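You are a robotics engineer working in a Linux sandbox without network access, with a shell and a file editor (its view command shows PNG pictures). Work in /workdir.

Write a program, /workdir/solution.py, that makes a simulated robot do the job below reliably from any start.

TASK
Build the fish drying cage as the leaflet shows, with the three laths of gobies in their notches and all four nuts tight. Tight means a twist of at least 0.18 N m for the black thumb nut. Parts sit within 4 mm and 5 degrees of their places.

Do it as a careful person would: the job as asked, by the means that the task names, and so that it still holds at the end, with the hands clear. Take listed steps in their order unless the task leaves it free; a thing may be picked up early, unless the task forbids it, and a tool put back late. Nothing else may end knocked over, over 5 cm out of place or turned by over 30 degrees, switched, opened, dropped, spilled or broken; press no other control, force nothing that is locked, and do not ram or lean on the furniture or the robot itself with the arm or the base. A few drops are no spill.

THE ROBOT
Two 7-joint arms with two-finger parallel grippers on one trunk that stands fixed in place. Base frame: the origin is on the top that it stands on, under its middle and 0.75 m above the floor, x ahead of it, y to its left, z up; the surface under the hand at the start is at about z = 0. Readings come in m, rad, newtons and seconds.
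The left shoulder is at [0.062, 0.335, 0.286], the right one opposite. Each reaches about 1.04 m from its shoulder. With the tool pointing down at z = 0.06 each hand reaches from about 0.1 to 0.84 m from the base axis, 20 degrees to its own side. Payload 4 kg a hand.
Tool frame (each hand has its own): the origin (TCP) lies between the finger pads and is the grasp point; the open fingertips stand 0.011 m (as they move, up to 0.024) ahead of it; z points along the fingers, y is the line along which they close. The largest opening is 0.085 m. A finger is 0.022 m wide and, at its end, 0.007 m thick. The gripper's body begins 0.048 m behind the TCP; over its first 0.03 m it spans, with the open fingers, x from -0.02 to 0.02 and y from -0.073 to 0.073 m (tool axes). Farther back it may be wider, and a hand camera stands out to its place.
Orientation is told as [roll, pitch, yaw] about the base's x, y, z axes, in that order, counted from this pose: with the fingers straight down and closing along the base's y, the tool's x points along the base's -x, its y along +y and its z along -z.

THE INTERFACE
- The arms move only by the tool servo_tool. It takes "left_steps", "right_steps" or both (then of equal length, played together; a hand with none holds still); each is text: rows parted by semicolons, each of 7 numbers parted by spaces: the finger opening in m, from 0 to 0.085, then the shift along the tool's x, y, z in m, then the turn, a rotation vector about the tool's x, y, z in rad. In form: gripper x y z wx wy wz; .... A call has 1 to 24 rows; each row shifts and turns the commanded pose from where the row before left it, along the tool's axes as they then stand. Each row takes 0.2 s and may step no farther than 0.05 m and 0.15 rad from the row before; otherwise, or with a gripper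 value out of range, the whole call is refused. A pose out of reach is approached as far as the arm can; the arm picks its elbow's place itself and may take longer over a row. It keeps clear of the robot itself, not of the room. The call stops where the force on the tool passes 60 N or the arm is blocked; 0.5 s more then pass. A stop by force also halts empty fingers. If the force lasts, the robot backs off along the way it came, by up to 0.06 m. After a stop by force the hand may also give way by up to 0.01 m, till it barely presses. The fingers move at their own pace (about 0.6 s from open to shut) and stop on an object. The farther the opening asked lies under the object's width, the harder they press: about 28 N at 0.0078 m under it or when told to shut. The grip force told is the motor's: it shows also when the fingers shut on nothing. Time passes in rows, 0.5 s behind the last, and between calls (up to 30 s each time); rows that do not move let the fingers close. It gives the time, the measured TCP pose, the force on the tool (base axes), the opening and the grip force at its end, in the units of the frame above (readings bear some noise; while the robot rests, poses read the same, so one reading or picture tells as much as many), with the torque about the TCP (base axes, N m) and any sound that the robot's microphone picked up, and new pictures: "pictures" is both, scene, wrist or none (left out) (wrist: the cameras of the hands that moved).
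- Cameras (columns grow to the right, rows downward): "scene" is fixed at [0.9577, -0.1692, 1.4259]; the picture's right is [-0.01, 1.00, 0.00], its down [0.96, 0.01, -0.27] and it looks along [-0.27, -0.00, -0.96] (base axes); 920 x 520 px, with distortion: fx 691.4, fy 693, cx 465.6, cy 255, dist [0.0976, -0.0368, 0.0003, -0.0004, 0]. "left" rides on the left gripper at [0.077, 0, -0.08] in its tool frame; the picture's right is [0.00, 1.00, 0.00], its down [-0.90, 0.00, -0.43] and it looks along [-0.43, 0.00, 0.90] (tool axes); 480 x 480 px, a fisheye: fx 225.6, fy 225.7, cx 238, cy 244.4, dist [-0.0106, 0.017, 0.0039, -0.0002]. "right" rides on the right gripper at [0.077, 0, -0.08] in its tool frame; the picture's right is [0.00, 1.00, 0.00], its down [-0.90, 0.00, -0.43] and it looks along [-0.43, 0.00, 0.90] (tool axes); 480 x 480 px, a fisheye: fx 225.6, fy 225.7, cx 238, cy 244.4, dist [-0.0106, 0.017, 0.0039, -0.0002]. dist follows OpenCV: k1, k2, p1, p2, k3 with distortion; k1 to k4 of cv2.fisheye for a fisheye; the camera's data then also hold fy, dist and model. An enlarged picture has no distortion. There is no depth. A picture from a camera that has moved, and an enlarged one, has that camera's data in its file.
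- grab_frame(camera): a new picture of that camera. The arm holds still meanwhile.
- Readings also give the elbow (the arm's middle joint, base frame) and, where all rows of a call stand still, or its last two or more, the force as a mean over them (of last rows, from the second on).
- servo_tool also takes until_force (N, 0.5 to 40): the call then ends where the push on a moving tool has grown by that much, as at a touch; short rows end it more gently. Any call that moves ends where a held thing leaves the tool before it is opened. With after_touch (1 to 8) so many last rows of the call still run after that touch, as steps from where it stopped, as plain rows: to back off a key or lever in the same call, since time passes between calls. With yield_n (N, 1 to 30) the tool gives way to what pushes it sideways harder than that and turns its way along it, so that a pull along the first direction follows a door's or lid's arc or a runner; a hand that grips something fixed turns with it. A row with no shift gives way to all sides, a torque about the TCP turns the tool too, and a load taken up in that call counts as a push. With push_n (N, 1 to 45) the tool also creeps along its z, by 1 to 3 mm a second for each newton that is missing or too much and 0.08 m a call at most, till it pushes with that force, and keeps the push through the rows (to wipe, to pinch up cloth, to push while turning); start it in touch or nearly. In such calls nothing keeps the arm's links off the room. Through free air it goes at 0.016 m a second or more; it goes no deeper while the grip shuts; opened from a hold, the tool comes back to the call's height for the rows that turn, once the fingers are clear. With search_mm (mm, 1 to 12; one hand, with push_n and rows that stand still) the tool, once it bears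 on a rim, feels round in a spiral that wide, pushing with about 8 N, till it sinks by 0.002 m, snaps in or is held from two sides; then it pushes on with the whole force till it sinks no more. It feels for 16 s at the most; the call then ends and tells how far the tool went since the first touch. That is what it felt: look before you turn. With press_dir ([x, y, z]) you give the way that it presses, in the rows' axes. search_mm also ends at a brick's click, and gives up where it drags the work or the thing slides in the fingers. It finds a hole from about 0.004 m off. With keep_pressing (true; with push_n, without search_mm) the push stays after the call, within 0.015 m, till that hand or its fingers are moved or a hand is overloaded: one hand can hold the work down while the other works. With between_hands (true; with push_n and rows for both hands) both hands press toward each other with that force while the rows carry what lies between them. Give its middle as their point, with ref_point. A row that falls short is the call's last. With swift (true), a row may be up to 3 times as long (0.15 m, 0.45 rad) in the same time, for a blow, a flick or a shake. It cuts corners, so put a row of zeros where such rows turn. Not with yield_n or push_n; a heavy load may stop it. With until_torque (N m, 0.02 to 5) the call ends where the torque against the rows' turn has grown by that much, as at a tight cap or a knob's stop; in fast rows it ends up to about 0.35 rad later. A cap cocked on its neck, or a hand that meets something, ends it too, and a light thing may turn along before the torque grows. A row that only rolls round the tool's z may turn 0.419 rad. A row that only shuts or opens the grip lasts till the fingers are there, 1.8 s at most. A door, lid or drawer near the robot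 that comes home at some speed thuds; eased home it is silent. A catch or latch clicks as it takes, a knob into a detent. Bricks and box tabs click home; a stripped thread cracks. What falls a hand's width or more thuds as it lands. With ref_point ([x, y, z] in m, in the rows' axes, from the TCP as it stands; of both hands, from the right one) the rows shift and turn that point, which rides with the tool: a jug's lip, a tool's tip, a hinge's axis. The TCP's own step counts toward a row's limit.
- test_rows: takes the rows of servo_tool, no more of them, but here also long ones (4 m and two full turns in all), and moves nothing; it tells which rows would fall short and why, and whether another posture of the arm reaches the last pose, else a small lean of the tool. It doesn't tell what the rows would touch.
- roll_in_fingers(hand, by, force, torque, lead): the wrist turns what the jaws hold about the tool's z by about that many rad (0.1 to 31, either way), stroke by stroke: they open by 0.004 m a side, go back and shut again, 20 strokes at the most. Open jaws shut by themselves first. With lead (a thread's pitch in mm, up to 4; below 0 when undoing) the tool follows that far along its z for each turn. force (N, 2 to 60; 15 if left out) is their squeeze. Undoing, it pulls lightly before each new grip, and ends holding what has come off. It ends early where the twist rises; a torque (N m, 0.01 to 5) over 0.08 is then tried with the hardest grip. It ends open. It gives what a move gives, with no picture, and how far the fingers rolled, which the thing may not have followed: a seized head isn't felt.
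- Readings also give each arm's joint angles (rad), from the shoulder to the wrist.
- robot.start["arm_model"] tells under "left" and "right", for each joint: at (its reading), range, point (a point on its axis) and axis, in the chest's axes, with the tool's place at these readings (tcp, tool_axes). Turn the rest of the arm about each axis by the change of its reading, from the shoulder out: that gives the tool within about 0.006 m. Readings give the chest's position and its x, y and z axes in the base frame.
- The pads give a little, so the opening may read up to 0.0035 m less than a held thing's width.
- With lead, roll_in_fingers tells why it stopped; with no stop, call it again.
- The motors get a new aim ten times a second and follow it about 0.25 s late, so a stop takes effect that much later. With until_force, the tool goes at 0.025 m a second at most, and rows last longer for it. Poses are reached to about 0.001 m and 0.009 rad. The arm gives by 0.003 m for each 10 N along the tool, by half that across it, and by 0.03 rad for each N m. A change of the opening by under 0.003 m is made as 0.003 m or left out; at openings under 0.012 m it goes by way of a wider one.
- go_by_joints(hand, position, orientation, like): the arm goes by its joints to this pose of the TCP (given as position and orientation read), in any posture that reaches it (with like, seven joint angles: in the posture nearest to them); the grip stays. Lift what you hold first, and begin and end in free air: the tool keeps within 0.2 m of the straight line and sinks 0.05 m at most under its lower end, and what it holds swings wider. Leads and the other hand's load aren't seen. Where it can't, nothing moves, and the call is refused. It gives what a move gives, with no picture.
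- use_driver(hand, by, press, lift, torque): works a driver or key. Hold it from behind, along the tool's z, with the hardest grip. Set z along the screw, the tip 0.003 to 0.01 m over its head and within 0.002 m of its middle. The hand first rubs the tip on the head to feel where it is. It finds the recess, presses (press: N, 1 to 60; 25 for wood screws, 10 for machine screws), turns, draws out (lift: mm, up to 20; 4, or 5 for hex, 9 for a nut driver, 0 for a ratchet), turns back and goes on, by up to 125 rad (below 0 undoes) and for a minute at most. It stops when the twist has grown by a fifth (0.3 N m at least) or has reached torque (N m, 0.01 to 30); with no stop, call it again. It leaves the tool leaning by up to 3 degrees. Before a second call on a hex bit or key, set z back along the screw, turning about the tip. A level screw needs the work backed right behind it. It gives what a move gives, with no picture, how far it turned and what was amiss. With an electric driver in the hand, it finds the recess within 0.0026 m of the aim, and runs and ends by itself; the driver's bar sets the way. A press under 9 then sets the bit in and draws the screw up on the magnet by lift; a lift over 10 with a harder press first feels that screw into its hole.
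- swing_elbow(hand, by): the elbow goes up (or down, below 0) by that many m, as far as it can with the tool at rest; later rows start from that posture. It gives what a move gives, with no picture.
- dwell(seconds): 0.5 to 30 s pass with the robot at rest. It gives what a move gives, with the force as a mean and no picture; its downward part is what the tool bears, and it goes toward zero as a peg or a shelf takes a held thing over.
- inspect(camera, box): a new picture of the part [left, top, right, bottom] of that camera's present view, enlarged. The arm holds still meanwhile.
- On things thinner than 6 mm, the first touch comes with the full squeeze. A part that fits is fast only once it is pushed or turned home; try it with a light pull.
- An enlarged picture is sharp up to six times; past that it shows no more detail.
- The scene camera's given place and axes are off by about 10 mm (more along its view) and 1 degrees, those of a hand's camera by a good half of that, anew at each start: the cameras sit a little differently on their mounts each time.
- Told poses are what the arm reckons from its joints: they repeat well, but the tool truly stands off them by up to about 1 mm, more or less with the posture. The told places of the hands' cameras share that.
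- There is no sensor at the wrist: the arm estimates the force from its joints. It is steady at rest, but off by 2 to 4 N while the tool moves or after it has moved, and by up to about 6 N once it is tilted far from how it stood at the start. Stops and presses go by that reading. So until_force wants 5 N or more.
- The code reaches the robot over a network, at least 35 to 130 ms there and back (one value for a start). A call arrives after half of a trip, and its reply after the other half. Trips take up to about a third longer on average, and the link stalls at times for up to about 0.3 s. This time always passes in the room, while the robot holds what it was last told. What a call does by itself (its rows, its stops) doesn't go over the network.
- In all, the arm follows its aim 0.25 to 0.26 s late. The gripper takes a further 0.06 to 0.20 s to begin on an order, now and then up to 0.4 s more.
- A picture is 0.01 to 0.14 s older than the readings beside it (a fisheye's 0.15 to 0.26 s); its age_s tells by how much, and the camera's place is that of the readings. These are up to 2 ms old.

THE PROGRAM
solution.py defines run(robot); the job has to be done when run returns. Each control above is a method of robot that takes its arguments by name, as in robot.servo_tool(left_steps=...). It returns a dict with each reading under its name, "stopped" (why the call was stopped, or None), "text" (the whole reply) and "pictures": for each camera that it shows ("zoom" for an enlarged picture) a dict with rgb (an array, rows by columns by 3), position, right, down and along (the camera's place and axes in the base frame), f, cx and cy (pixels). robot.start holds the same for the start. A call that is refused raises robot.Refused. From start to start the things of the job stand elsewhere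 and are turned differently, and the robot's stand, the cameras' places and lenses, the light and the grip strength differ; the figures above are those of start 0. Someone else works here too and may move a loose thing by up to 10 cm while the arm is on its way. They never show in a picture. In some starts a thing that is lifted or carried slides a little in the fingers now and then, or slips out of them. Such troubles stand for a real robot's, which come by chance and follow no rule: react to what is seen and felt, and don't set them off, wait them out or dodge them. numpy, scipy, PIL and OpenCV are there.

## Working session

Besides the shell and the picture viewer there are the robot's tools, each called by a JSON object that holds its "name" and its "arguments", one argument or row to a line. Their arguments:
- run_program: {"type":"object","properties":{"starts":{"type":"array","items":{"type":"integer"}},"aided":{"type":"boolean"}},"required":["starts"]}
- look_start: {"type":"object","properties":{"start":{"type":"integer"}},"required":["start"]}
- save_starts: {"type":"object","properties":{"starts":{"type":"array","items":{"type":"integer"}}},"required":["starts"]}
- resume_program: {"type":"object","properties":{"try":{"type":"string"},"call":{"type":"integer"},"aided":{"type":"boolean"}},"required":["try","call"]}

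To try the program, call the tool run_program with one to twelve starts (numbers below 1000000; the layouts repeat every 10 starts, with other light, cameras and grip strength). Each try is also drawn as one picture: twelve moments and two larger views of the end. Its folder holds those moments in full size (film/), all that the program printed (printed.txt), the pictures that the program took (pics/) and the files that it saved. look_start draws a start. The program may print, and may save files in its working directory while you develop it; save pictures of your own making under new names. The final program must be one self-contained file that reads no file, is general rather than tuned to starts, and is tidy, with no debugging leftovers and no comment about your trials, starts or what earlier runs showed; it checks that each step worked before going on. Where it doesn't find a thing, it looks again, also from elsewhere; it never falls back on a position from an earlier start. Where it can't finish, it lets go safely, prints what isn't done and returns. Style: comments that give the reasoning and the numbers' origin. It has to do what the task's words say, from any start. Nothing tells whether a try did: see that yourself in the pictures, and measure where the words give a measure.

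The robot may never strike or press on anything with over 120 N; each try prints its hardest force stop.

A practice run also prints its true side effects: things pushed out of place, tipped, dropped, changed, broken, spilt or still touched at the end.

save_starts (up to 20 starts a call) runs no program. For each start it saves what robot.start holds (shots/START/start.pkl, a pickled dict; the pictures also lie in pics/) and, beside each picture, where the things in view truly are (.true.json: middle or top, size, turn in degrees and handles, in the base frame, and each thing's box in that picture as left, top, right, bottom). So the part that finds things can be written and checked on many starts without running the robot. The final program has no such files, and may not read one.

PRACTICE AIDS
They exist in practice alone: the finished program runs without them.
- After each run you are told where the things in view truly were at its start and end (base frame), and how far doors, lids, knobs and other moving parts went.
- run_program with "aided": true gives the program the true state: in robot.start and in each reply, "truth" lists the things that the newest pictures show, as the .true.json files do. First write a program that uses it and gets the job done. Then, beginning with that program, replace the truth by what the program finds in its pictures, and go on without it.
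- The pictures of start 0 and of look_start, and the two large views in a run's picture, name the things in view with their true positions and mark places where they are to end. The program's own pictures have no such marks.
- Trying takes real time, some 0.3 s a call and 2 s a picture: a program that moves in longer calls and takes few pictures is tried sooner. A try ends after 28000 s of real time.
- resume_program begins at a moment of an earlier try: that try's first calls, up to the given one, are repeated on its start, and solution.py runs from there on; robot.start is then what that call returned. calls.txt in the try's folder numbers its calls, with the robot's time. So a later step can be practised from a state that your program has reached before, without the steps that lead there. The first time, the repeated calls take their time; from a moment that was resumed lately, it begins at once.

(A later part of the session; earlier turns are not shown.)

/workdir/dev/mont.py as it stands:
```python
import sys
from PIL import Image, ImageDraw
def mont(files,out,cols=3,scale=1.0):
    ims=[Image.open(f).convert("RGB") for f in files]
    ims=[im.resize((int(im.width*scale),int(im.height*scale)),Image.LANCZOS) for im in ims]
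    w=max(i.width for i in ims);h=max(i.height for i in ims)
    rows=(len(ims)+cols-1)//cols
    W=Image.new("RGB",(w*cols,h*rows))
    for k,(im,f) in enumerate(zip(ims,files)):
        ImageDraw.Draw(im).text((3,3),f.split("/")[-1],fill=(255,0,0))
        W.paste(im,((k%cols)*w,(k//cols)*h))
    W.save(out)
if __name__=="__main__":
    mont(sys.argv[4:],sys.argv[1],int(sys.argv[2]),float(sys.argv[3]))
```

```bash
cd /workdir && for s in 29 20 32; do echo "== $s"; grep -v "^      " runs/015_start$s/notes.txt | awk '/^left|^right/{print} / pick /{h=$0; sub(/.* pick /,"",h); sub(/ share.*moved/,"",h); p=h} /home/{sub(/\] \[.*/,"]"); hm=$0} /placed/{sub(/.*share/,""); print p, hm, $0; p="";hm=""}' | sed 's/  */ /g' | cut -c1-190 | head -21 | grep -v "^ "; done
```

```text
== 29
left [ -1.4 5.4 -14.3 4. 0. 3.6]
right [-0.2 5.7 7.7 2.4 3.1 -9.1]
post right [-0.7 1.2 0.4 1.2 1.3 -2.8] [ 607.4 -280.4 7.3] home True [ 0.4 -0.2 1. -1.5 0.2 3.5] 0.96 [-0.7 -0.6 1.4 1. 2.1 -4.5]
post right [ 0.7 0.8 0.5 2.9 -1.4 -4.4] [ 607.6 -210.5 7.3] home True [-0.9 0.3 1. 0.2 5.1 -0.7] 0.98 [ 0.2 0.6 1.1 2. -4.3 -3.7]
post right [-1.3 -0.1 0.6 0.1 1.5 -7.1] [ 608.1 -140.6 7. ] home True [-0.8 0.8 0.8 0.3 1.4 5.5] 0.97 [-0.5 0.1 1.1 -2.8 -0.5 4.9]
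post right [ 0.7 1.3 0.7 5.2 -3.5 10.5] [607.3 -70.6 7.2] home False [ 0.3 -0.6 0.5 -2.9 1.3 -1.5] 0.97 [-0.6 0.3 1.4 2.6 0. -9.5]
short panel right [-1.1 2.2 0.5 7.2 3.9 3.9] [ 568.5 -445.9 7.6] home True [-0.8 -1.6 1.2 0.5 1.9 3.5] 0.94 [-1.9 -0.2 1.8 2.4 6.2 -1.2]
short panel right [-0.3 1.6 0.3 2.3 -1.9 -3.4] [ 644.5 -445. 7.1] home True [-0.1 -0.5 1.2 -0.9 3.5 1.9] 0.94 [-0.1 0.5 1.1 3.3 3.4 -6.5]
long panel right [ 0. 2.7 0.2 90.4 0.2 -2. ] [ 492.9 -465. 7.3] home True [-0.3 0.5 1.1 -2. 1. -0.9] 0.88 [-0.6 0.9 1.2 4.7 -3.3 -6. ]
long panel right [ 0.8 1.9 0.2 88.7 -0.9 -1.8] [ 418.3 -465. 7.3] home True [-0.7 0.5 1.1 -2.4 4.2 -3.2] 0.90 [ 0.9 1.6 1.4 4.7 -5.1 -0. ]
lath left [ 0.8 -0.7 -0.1 -0.5 0.1 -5.1] [584.6 111.5 113. ] home False [-2.2 0.8 1. 2.4 2. -2.1] 0.94 [-1.4 0.8 0.7 8.7 -8.5 -9.8]
lath right [-1.1 -0.6 0.8 -0. 0.1 -4.7] [629.6 109.5 113.4] home True [-0.3 0.1 1.7 -0.2 1.3 -1.5] 0.97 [-0.7 -0.1 2.3 9.6 -1.7 -8. ]
lath left [ 0.5 -0.1 0. -0. 0.1 -4.3] [674.6 111.2 111.5] home False [-1.8 0.7 0.5 1.4 -1.6 -1.9] 0.95 [-0.6 0.2 0.9 8.9 -1.7 -7.6]
roof right [-0.1 -0.9 1.9 -2.5 -4.1 -0.9] [459.7 109.4 8.1] home True [ 0. -0.1 4.9 0.7 1.8 2. ] 0.96 [ 0.5 0.8 4.8 -4.2 0.6 1.5]
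roof right [ 0.1 0. -0. -2. -1.6 -1. ] [ 472.1 -175. 163.1] home True [ 0.5 0.1 4.8 -4.1 -0.2 3.2] 0.96 [-1.3 -0.1 4.9 -4.3 1.8 1.3]
roof right [-0.3 0. 0. -1.9 -0.8 -0.8] [ 473. -175.6 163.3] home True [-0.1 0.1 5.1 2.4 -1.2 0.9] 0.94 [ 1. -0.6 4.9 -4.3 1.4 4.2]
roof right [-0.1 0.3 -0.1 -2.8 -1.9 -1.3] [ 473.3 -174.5 163.1] home True [ 0.4 -0.2 5.1 5.1 -2.8 -5.2] 0.95 [-1.1 0.4 4.8 -4.6 2. 3.2]
== 20
left [ 6.7 -1.3 -13.8 2.6 8.9 4.5]
right [ 4.3 2.1 4.9 2.8 -4.8 -0.2]
post right [-0.8 1.5 -0. 2.6 2.2 -2.8] [ 607.1 -280.8 7.6] home True [ 0.2 0.4 1.3 -0.5 0.1 0.4] 0.94 [-0.3 0.2 1.4 -1. -2. -3. ]
post right [ 1.3 0.6 -0.2 4.4 -2.9 4.5] [ 607.2 -210.7 7.6] home True [-0.6 -0.9 1.2 -2.4 1.8 1.2] 0.97 [ 0.5 -0.1 1.3 1.4 1. 4.1]
post right [-1.2 -0. 0. -0.1 0.7 0. ] [ 608. -141.1 7.4] home True [ 0.4 0.4 0.5 3. 2.7 -1.5] 0.95 [ 0.6 -0.6 0.8 -0.1 -0. -4.2]
post right [ 1. 1.2 0.3 5.4 -1.8 6.8] [607.1 -70.7 7.7] home True [-0.1 -0.4 0.9 0.2 3. 1.6] 0.95 [ 0.1 -0. 1.1 3.3 -0.4 -1.5]
short panel right [-0. 1.7 0.1 8.3 -1. 1.6] [ 569.3 -445. 7.6] home True [-0.1 -1.3 1.4 -2. -1.1 3.5] 0.90 [ 1. -0.5 1.6 0.1 0.6 3.6]
short panel right [-0.1 0.8 -0.1 1. -1. -1.1] [ 644.7 -445.1 7.3] home True [-0.2 -2. 1. -3. 0.1 -1.4] 0.90 [-0.3 -0.3 1.3 -0.5 1.2 -0.5]
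long panel right [ 0.2 2.1 0. 90.9 -0.5 -2. ] [ 418.2 -465.3 7.6] home True [ 0.2 0.3 0.9 -0.1 3. -0.3] 0.90 [ 1.2 -0.2 1.4 5. -1.3 4. ]
long panel right [ 0. 2.5 0.2 91.1 -1.3 -1.5] [ 493. -465. 7.7] home True [-0.4 -0.4 1.4 -1.2 0.9 0.6] 0.89 [ 0.8 -0.9 1.8 0.1 -1.8 2.3]
lath left [ 0.2 -0.2 -0. 0. 0. -4.3] [584.7 110.4 114.5] home True [-1.4 0.1 2.2 -0.4 3.1 0.3] 0.89 [ 1.4 1.2 1.8 8.8 -2.5 6.5]
lath left [ 0.5 -0.3 -0.1 0. -0.1 -6. ] [629.9 110.5 113.7] home True [-1.1 0.5 1.7 1.6 2.6 -2.4] 0.91 [1.4 2.2 1.8 9.8 0.2 3. ]
lath right [-0.8 -0.1 0.1 0. -0.1 -1.5] [675. 109.3 113.1] home True [ 0.1 0. 1.1 -1.1 -2. 4.1] 0.93 [ -1.6 -1.4 1.5 7.4 -13.1 10.4]
roof right [-0.9 -0.1 0.6 -2.1 -2.5 0.4] [459.5 108.9 8.4] home True [ 0.9 -0.5 3.3 -0.2 -2.3 4.1] 0.97 [ 1.4 -0.1 2.7 -4.8 -0.4 -1.7]
roof right [ 0.2 -0. 0. -1.2 0.1 -0.8] [ 473. -174.6 163.3] home True [-0.2 -0.9 3. 0.8 1.1 -1.9] 0.97 [-0.6 -1.3 2.6 -4.8 1.6 0.9]
roof right [-0.1 0.1 0.3 -1.5 -1.2 -1. ] [ 474.2 -176.7 163.6] home True [ 0.3 -0.3 3. -1. 1.1 -1.2] 0.97 [-0.1 -0.6 2.6 -4.6 1.3 -0.9]
roof right [-0. 0.2 0. -1.2 -0.4 -0.6] [ 473.4 -176. 163.5] home True [ 1.1 0.4 2.6 -3.9 0.9 0.3] 0.97 [ 0.7 0.2 2.3 -4.7 -0.5 -0. ]
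== 32
left [-1.3 1.4 -4.5 8.3 -3.1 15.6]
right [ 4.3 1.9 -6.5 0.6 4.2 5.9]
post left [ 0.9 0.5 1. 0.2 -4.4 -7.6] [607.2 130.1 8.3] home True [-0.6 -0.1 1.2 -0.1 2.8 1.5] 0.97 [ 0.6 0.2 1.2 -0.2 1.3 -2.3]
post right [-0.6 1.1 0.5 4.3 0.4 5. ] [607.1 -80.3 8.1] home True [-0.1 -0.5 4. 1.6 2.1 3.2] 0.95 [-0.1 0.4 1.4 -0. -3.6 0.7]
post left [-0.5 0.9 0.5 2.7 -1. -4.2] [607.3 59.8 7.9] home True [ 0.9 0.4 0.5 1.2 3.6 -3.2] 0.94 [ 0.2 0.7 0.3 0.6 -1.3 -8.7]
post left [ 1.1 -0.3 0.1 1.4 -5.2 -1. ] [607.3 -9.3 7.4] home True [-0.3 1.6 0.4 4.4 1.8 0.1] 0.96 [ 0.7 0.8 0.9 1.2 -0.7 -0.3]
short panel right [-1.1 0.7 0. 3.3 -0. -3.5] [ 644.7 -245.9 7.8] home True [ 0.7 0.2 0.9 -1.4 -2.5 -0.1] 0.95 [ -0.1 0.3 1. 0.3 -3.9 -10.2]
short panel right [-1.1 0. 0.4 -0.8 2.5 0.4] [ 570.2 -245.8 8.2] home True [ 0.7 0.5 1.3 1.4 -1. -1.3] 0.94 [-0.1 0.1 1.9 1.5 -4.2 1.3]
long panel right [-0.3 -2.8 -0.1 53.9 0.9 -5.4] [ 422.5 -265.9 7.6] home True [ 0.9 -0.8 5.4 2.8 0.7 0.6] 0.92 [ 0. -0.4 0.7 -2.9 -0.5 0.5]
long panel right [-0.9 1.8 0.1 89.1 -2.3 -3.4] [ 493.2 -265.9 7.6] home True [ 0.7 -1.7 4.9 -5.3 1.9 -0.5] 0.93 [-0.9 1. 1.1 -3.1 -1.1 2.8]
lath left [-0.4 -0.3 0.2 -0.4 0.4 -4.7] [584.5 310.2 114.9] home False [-0.9 0.5 -2.6 7.7 -1.3 0.7] 0.91 [ 1. 2. 0.5 8.7 -11.6 -7.5]
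lath left [-0.5 -0.3 0.2 -0.2 0.4 -3.7] [629.6 310.3 114.5] home False [-0.3 -0.6 0.2 -1.4 7.2 -1.5] 0.95 [ 1.8 0.4 0.4 8.1 -6.4 -7. ]
lath left [-1.4 0.3 0.3 0.4 0.3 -2.5] [674.5 310.1 114.2] home False [-0.6 -1.1 0. 1.9 6.6 -1.8] 0.94 [ 1.6 0.6 0.4 12.8 4.1 -5.7]
roof left [ 0.1 -0.4 0.3 5. -1.3 -4. ] [459.3 310.9 8.2] home False [-0.2 -1.1 1.2 -2. 3.6 3.6] 0.98 [-0.8 -0.6 1.2 -0.3 -1.8 6.4]
```

```bash
cd /workdir && python3 dev/mont.py /tmp/a.jpg 1 0.55 runs/015_start29/v0552_placed.jpg runs/015_start27/v0479_placed.jpg runs/015_start23/v0341_pick.jpg; ls runs/015_start27/v048*
```

```text
ls: cannot access 'runs/015_start27/v048*': No such file or directory
```

View /tmp/a.jpg

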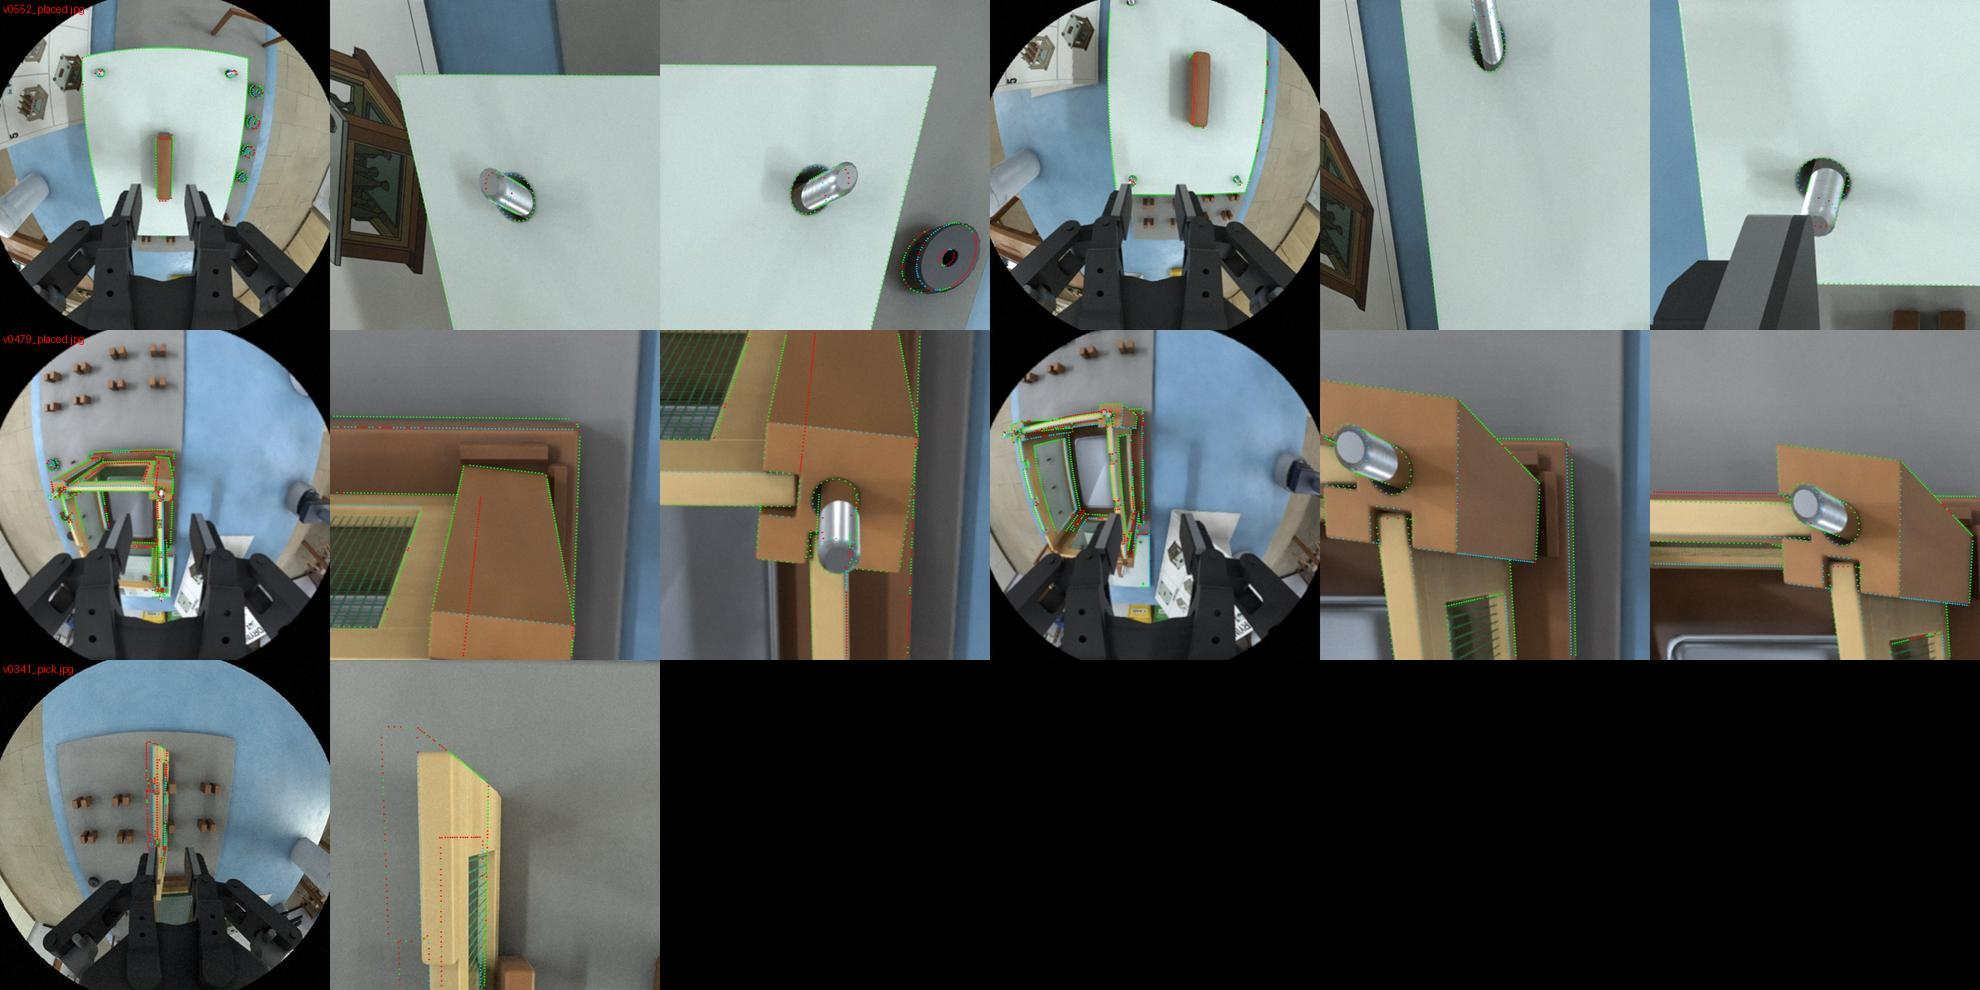

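```bash
cd /workdir && wc -l src/* dev/*.py build.sh && cat build.sh && cat src/10_head.py src/20_shapes.py
```

```text
    73 src/10_head.py
   223 src/20_shapes.py
   229 src/30_vision.py
   152 src/40_search.py
   184 src/50_arms.py
    82 src/60_bench.py
   104 src/70_plan.py
   303 src/80_job.py
    39 dev/base0.py
    17 dev/cam.py
     2 dev/exp_job.py
    23 dev/exp_nut.py
    15 dev/exp_survey.py
    79 dev/g0.py
    70 dev/hook.py
    18 dev/k.py
    34 dev/kin.py
    14 dev/m2.py
    26 dev/m3.py
    18 dev/m4.py
    27 dev/m5.py
    24 dev/m6.py
    15 dev/m7.py
    22 dev/m8.py
   142 dev/measure.py
    14 dev/mont.py
    46 dev/replay.py
    20 dev/slide.py
  1350 dev/sol.py
    16 dev/stat.py
    15 dev/t1.py
     8 dev/t2.py
    22 dev/t3.py
    24 dev/t4.py
    21 dev/t5.py
    18 dev/t6.py
    11 dev/truth.py
     6 build.sh
  3506 total
#!/bin/bash
# usage: build.sh [dev/experiment.py]   (no argument: the clean program)
cd /workdir
cat src/*.py > dev/sol.py
if [ -n "$1" ]; then cat src/*.py dev/hook.py "$@" > solution.py; else cat src/*.py > solution.py; fi
python3 -c "import ast;ast.parse(open('/workdir/solution.py').read())" && wc -l solution.py
"""Builds the fish drying cage with two arms, guided by the hand cameras."""
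import itertools

import cv2
import numpy as np
from scipy.ndimage import gaussian_filter1d, maximum_filter1d
from scipy.optimize import linear_sum_assignment
from scipy.spatial.transform import Rotation

MM = 1e-3
PI = np.pi
np.set_printoptions(precision=1, suppress=True, linewidth=200)  # DEBUG
NOTES = []  # DEBUG
def note(*a): NOTES.append(" ".join(str(x) for x in a))  # DEBUG


# ---------------------------------------------------------------- rigid motions (4 x 4 matrices)

def frame(position=(0, 0, 0), axes=None):
    T = np.eye(4)
    T[:3, 3] = position
    if axes is not None:
        T[:3, :3] = axes
    return T


def shift(x=0.0, y=0.0, z=0.0):
    return frame((x, y, z))


def turn(x=0.0, y=0.0, z=0.0):
    return frame(axes=Rotation.from_rotvec([x, y, z]).as_matrix())


def twist(v):
    """A shift (first three numbers) and a rotation vector (last three) as one motion."""
    return shift(*v[:3]) @ turn(*v[3:])


def untwist(T):
    return np.r_[T[:3, 3], Rotation.from_matrix(T[:3, :3]).as_rotvec()]


def inverse(T):
    return frame(-T[:3, :3].T @ T[:3, 3], T[:3, :3].T)


def apply(T, points):
    return np.asarray(points) @ T[:3, :3].T + T[:3, 3]


def unit(v):
    return v / (np.linalg.norm(v, axis=-1, keepdims=True) + 1e-12)


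def wrap(angle):
    return (angle + PI) % (2 * PI) - PI


def heading(T):
    """The direction of a frame's x axis seen from above."""
    return np.arctan2(T[1, 0], T[0, 0])


DOWN = turn(y=PI)  # the tool's axes at orientation [0, 0, 0]: fingers straight down


def looking_down(x, y, z, yaw):
    return shift(x, y, z) @ turn(z=yaw) @ DOWN


def raised(T, height):
    return shift(z=height) @ T


# ---------------------------------------------------------------- the kit's parts
# Sizes are in mm, measured by triangulation in enlarged pictures of the parts. A part's origin is the
# middle of the face that it rests on, its x runs along its length and its z points up.

class Shape:
    """Edges that a picture can show (sampled every mm), and boxes that hide or block what is behind them."""

    def __init__(self):
        self.boxes, self.rows = [], []

    def edge(self, points, tangent, face_a, face_b, radius):
        """An edge between two faces (given by their outward normals), rounded with a radius."""
        count = len(points)
        columns = [np.broadcast_to(v, (count, 3)) for v in (points, tangent, face_a, face_b)]
        self.rows.append(np.c_[(*columns, np.full(count, radius), np.full(count, len(self.rows)), np.arange(count))])

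    def line(self, start, end, face_a, face_b, radius):
        length = np.linalg.norm(end - start)
        along = np.arange(0.8 + radius, length - 0.8 - radius, 1.0)[:, None]
        self.edge(start + along * (end - start) / length, (end - start) / length, face_a, face_b, radius)

    def ring(self, centre, diameter, hole=False, radius=0.0, up=1):
        angle = np.linspace(0, 2 * PI, max(20, int(PI * diameter)), endpoint=False)
        out = np.c_[np.cos(angle), np.sin(angle), 0 * angle]
        self.edge(centre + out * diameter / 2, np.cross([0, 0, 1], out), [0, 0, up], -out if hole else out, radius)

    def rod(self, x, y, low, high, diameter):
        """A round bar has no faces: it is an edge rounded with its own radius, once for each flank."""
        for way in (1, -1):
            self.edge([(x, y, z) for z in np.arange(low, high)], [0, 0, way], [0, 0, 0], [0, 0, 0], diameter / 2)

    def prism(self, outline, low, high, radius=0.4, axes=(0, 1, 2), hole=False, foot=True):
        """An outline (anticlockwise, in the first two of the axes) drawn out along the third axis."""
        def point(a, b, c):
            return np.array([a, b, c], float)[np.argsort(axes)]

        corners = np.array(outline, float)
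        sides = unit(np.roll(corners, -1, 0) - corners)
        sign = -1 if hole else 1
        normals = [point(sign * s[1], -sign * s[0], 0) for s in sides]
        for i, (a, b) in enumerate(zip(corners, np.roll(corners, -1, 0))):
            self.line(point(*a, high), point(*b, high), point(0, 0, 1), normals[i], radius)
            if foot:
                self.line(point(*a, low), point(*b, low), point(0, 0, -1), normals[i], radius)
            if sign * (sides[i - 1, 0] * sides[i, 1] - sides[i - 1, 1] * sides[i, 0]) > 0:
                self.line(point(*a, low), point(*a, high), normals[i - 1], normals[i], radius)

    def box(self, a, b):
        self.boxes.append([np.minimum(a, b), np.maximum(a, b)])

    def block(self, length, width, low, high, radius=0.4, foot=True):
        x, y = length / 2, width / 2
        self.box((-x, -y, low), (x, y, high))
        self.prism([(-x, -y), (x, -y), (x, y), (-x, y)], low, high, radius, foot=foot)

    def finish(self):
        table = np.vstack(self.rows) if self.rows else np.zeros((0, 15))
        self.points, self.radius = table[:, 0:3] * MM, table[:, 12] * MM
        self.tangent, self.face_a, self.face_b = table[:, 3:6], table[:, 6:9], table[:, 9:12]
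        self.edge_id, self.rank = table[:, 13].astype(int), table[:, 14].astype(int)
        self.boxes = np.array(self.boxes, float) * MM
        low, high = self.boxes[:, 0].min(0), self.boxes[:, 1].max(0)
        self.corners = np.array(list(itertools.product(*zip(low, high))))
        self.middle, self.reach = (low + high) / 2, np.linalg.norm(high - low) / 2
        return self


CORNERS = [(100, 65), (-100, 65), (-100, -65), (100, -65)]  # the rods, from the base's middle
BOARD, ROD_TIP = 20, 158  # the base's thickness, and how far the rods stand above it
POST_HEIGHT, PANEL_HEIGHT, ROOF_THICKNESS, NUT_HEIGHT = 135, 133, 8, 16
NOTCHES, NOTCH_WIDTH, NOTCH_DEPTH = (55, 0, -55), 10.6, 9
RACK_HEIGHT = 107  # the laths' rack above the mat


def base_shape():
    """Its origin is the middle of the board's top, which the cage stands on."""
    s = Shape()
    s.block(244, 174, -BOARD, 0, radius=1.5)
    for x, y in CORNERS:
        # Near the board the steel mirrors the wood and shows no edge.
        s.rod(x, y, 25, ROD_TIP - 3, 6)
        s.ring((x, y, ROD_TIP), 6, radius=0.7)
        s.box((x - 2.2, y - 2.2, 0), (x + 2.2, y + 2.2, ROD_TIP))
    return s.finish()


def post_shape():
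    """24 mm square with a 7.4 mm bore; the grooves, 7.4 mm wide and 6 mm deep, face +x and +y."""
    s = Shape()
    a, g, d, h = 12, 3.7, 6, POST_HEIGHT
    s.prism([(-a, -a), (a, -a), (a, -g), (d, -g), (d, g), (a, g), (a, a), (g, a), (g, d), (-g, d), (-g, a), (-a, a)], 0, h)
    s.ring((0, 0, h), 7.4, hole=True)
    s.ring((0, 0, 0), 7.4, hole=True, up=-1)
    for low, high in (((-a, -a), (d, d)), ((d, -a), (a, -g)), ((-a, d), (-g, a)), ((g, g), (a, a))):
        s.box((*low, 0), (*high, h))
    return s.finish()


def panel_shape(length, notches):
    """A frame of 16 mm bars, 6 mm thick; a long panel's top bar is higher by the depth of its notches."""
    s = Shape()
    a, h, bar, t = length / 2, PANEL_HEIGHT, 16, 3
    floor = h - NOTCH_DEPTH if notches else h
    steps = [a] + [x + way * NOTCH_WIDTH / 2 for x in notches for way in (1, -1)] + [-a]
    top = [(a, h)]
    for right, left in zip(steps[1:-1:2], steps[2:-1:2]):
        top += [(right, h), (right, floor), (left, floor), (left, h)]
    s.prism([(-a, 0), (a, 0), *top, (-a, h)], -t, t, axes=(0, 2, 1))
    s.prism([(bar - a, bar), (a - bar, bar), (a - bar, floor - bar), (bar - a, floor - bar)], -t, t, axes=(0, 2, 1), hole=True)
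    for right, left in zip(steps[::2], steps[1::2]):
        s.box((left, -t, floor - bar), (right, t, h))
    for low, high in (((-a, floor - bar), (a, floor)), ((-a, 0), (a, bar)), ((-a, 0), (bar - a, floor)), ((a - bar, 0), (a, floor))):
        s.box((low[0], -t, low[1]), (high[0], t, high[1]))
    s.box((-a, -0.5, 0), (a, 0.5, floor))  # the gauze: edges behind it are not trusted
    return s.finish()


def lath_shape():
    """An 8 mm square bar; a shorter one under it fits between the long panels and carries four fish."""
    s = Shape()
    s.prism([(-60, -7), (60, -7), (60, 0), (73.8, 0), (73.8, 8), (-73.8, 8), (-73.8, 0), (-60, 0)], -4, 4, axes=(0, 2, 1))
    s.box((-74, -4, 0), (74, 4, 8))
    s.box((-60, -4, -7), (60, 4, 0))
    for x in (-42, -15, 15, 42):
        s.box((x - 6, -11, -98), (x + 6, 11, -15))
    return s.finish()


def roof_shape():
    s = Shape()
    s.block(244, 174, 0, ROOF_THICKNESS, radius=0.1)
    s.block(69, 15.6, ROOF_THICKNESS, 33, radius=2.5, foot=False)
    for x, y in CORNERS:
        s.ring((x, y, ROOF_THICKNESS), 9, hole=True)
    return s.finish()


def nut_shape():
    """A knurled head, 28 mm over its ribs, on a hub that goes down."""
    s = Shape()
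    s.ring((0, 0, NUT_HEIGHT), 27.6, radius=1.2)
    s.ring((0, 0, 4.5), 27.6, radius=0.6, up=-1)
    s.ring((0, 0, 0), 16.8, radius=0.3, up=-1)
    for z, up in ((NUT_HEIGHT, 1), (0, -1)):
        s.ring((0, 0, z), 6.6, hole=True, up=up)
    for x, y in ((13, 4.5), (11.4, 7.6), (9.7, 9.7), (7.6, 11.4), (4.5, 13)):
        s.box((-x, -y, 4.5), (x, y, NUT_HEIGHT))
        s.box((-0.6 * x, -0.6 * y, 0), (0.6 * x, 0.6 * y, 5.5))
    return s.finish()


def holder_shape(kind):
    """What a waiting part rests on, roughly and in that part's frame: a peg, a stand or the laths' rack."""
    s = Shape()
    if kind == "post":
        s.box((-3.5, -3.5, 0), (3.5, 3.5, 22))
    elif kind == "lath":
        for x, y in itertools.product((-66, 66), (-58, 58)):
            s.box((x - 5, 0, -8), (x + 5, 1.1 * y, 0))
            s.box((x - 5, y - 5, -RACK_HEIGHT), (x + 5, y + 5, 0))
    else:
        for x, y in itertools.product((-35, 35), (-9.5, 9.5)):
            s.box((x - 7, y - 5, 0), (x + 7, y + 5, 30))
    return s.finish()


def fingertip(opening):
    """How far the tips stand ahead of the TCP: they swing on 57 mm links, from 11 mm (open) to 24 mm."""
    return min(24 * MM, np.sqrt(0.057 ** 2 - (opening / 2 - 4.8 * MM) ** 2) - 31.8 * MM)


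def gripper_shape(opening, with_camera=False):
    """The hand in its tool frame. Only the wide-open pads get edges: there they always stand alike."""
    s = Shape()
    d, tip = opening / 2 / MM, fingertip(opening) / MM
    for way in (1, -1):
        s.box((-11.5, way * (d - 0.3), tip - 38), (11.5, way * (d + 7.5), tip + 0.5))
        s.box((-8, way * (d + 7), tip - 38), (8, way * (d + 12), tip - 5))
        s.box((-20, way * max(d - 7, 1), tip - 60), (20, way * (d + 33), tip - 36))
        s.box((-20, way * max(d / 2 - 6, 1), -85), (20, way * (d / 2 + 50), tip - 50))
        if d > 42:
            # The pad's face is 22 by 37.3 mm with 5 mm corners; a pale strip runs 1.4 to 6.5 mm behind it.
            x, y, z = np.eye(3)
            s.line(-11 * x + way * d * y - 26 * z, -11 * x + way * d * y + 6 * z, -x, -way * y, 0)
            s.line(-6 * x + way * d * y + 11 * z, 6 * x + way * d * y + 11 * z, z, -way * y, 0)
            s.line(11 * x + way * (d + 1.4) * y - 26 * z, 11 * x + way * (d + 1.4) * y + 5 * z, x, x, 0)
            s.line(11 * x + way * (d + 6.5) * y - 26 * z, 11 * x + way * (d + 6.5) * y + 5 * z, x, x, 0)
            s.line(11 * x + way * (d + 1.4) * y - 26.3 * z, 11 * x + way * (d + 6.5) * y - 26.3 * z, x, x, 0)
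    s.box((-22, -40, -80), (22, 40, -47))
    s.box((-55, -55, -320), (55, 55, -80))
    if with_camera:
        s.box((20, -25, -110), (100, 25, -60))
    return s.finish()


SHAPES = {"base": base_shape(), "post": post_shape(), "short panel": panel_shape(116, ()),
          "long panel": panel_shape(186, NOTCHES), "lath": lath_shape(), "roof": roof_shape(),
          "nut": nut_shape()}


class Body:
    """A thing with a pose in its parent's frame: a hand or the base, or (None) the robot's base frame."""

    def __init__(self, kind, pose, parent=None, shape=None):
        self.kind, self.pose, self.parent = kind, pose, parent
        self.shape = shape or SHAPES.get(kind)

    def chain(self, view=None):
        """The frames from the robot's base to this one; with a view, the hands as they stood for it."""
        link = view.hands.get(self, self) if view else self
        return (self.parent.chain(view) if self.parent else []) + [link]

    def place(self, view=None):
        T = np.eye(4)
        for link in self.chain(view):
            T = T @ link.pose
        return T

    def attach(self, parent):
        T = self.place()
        self.parent, self.pose = parent, inverse(parent.place()) @ T if parent else T
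```

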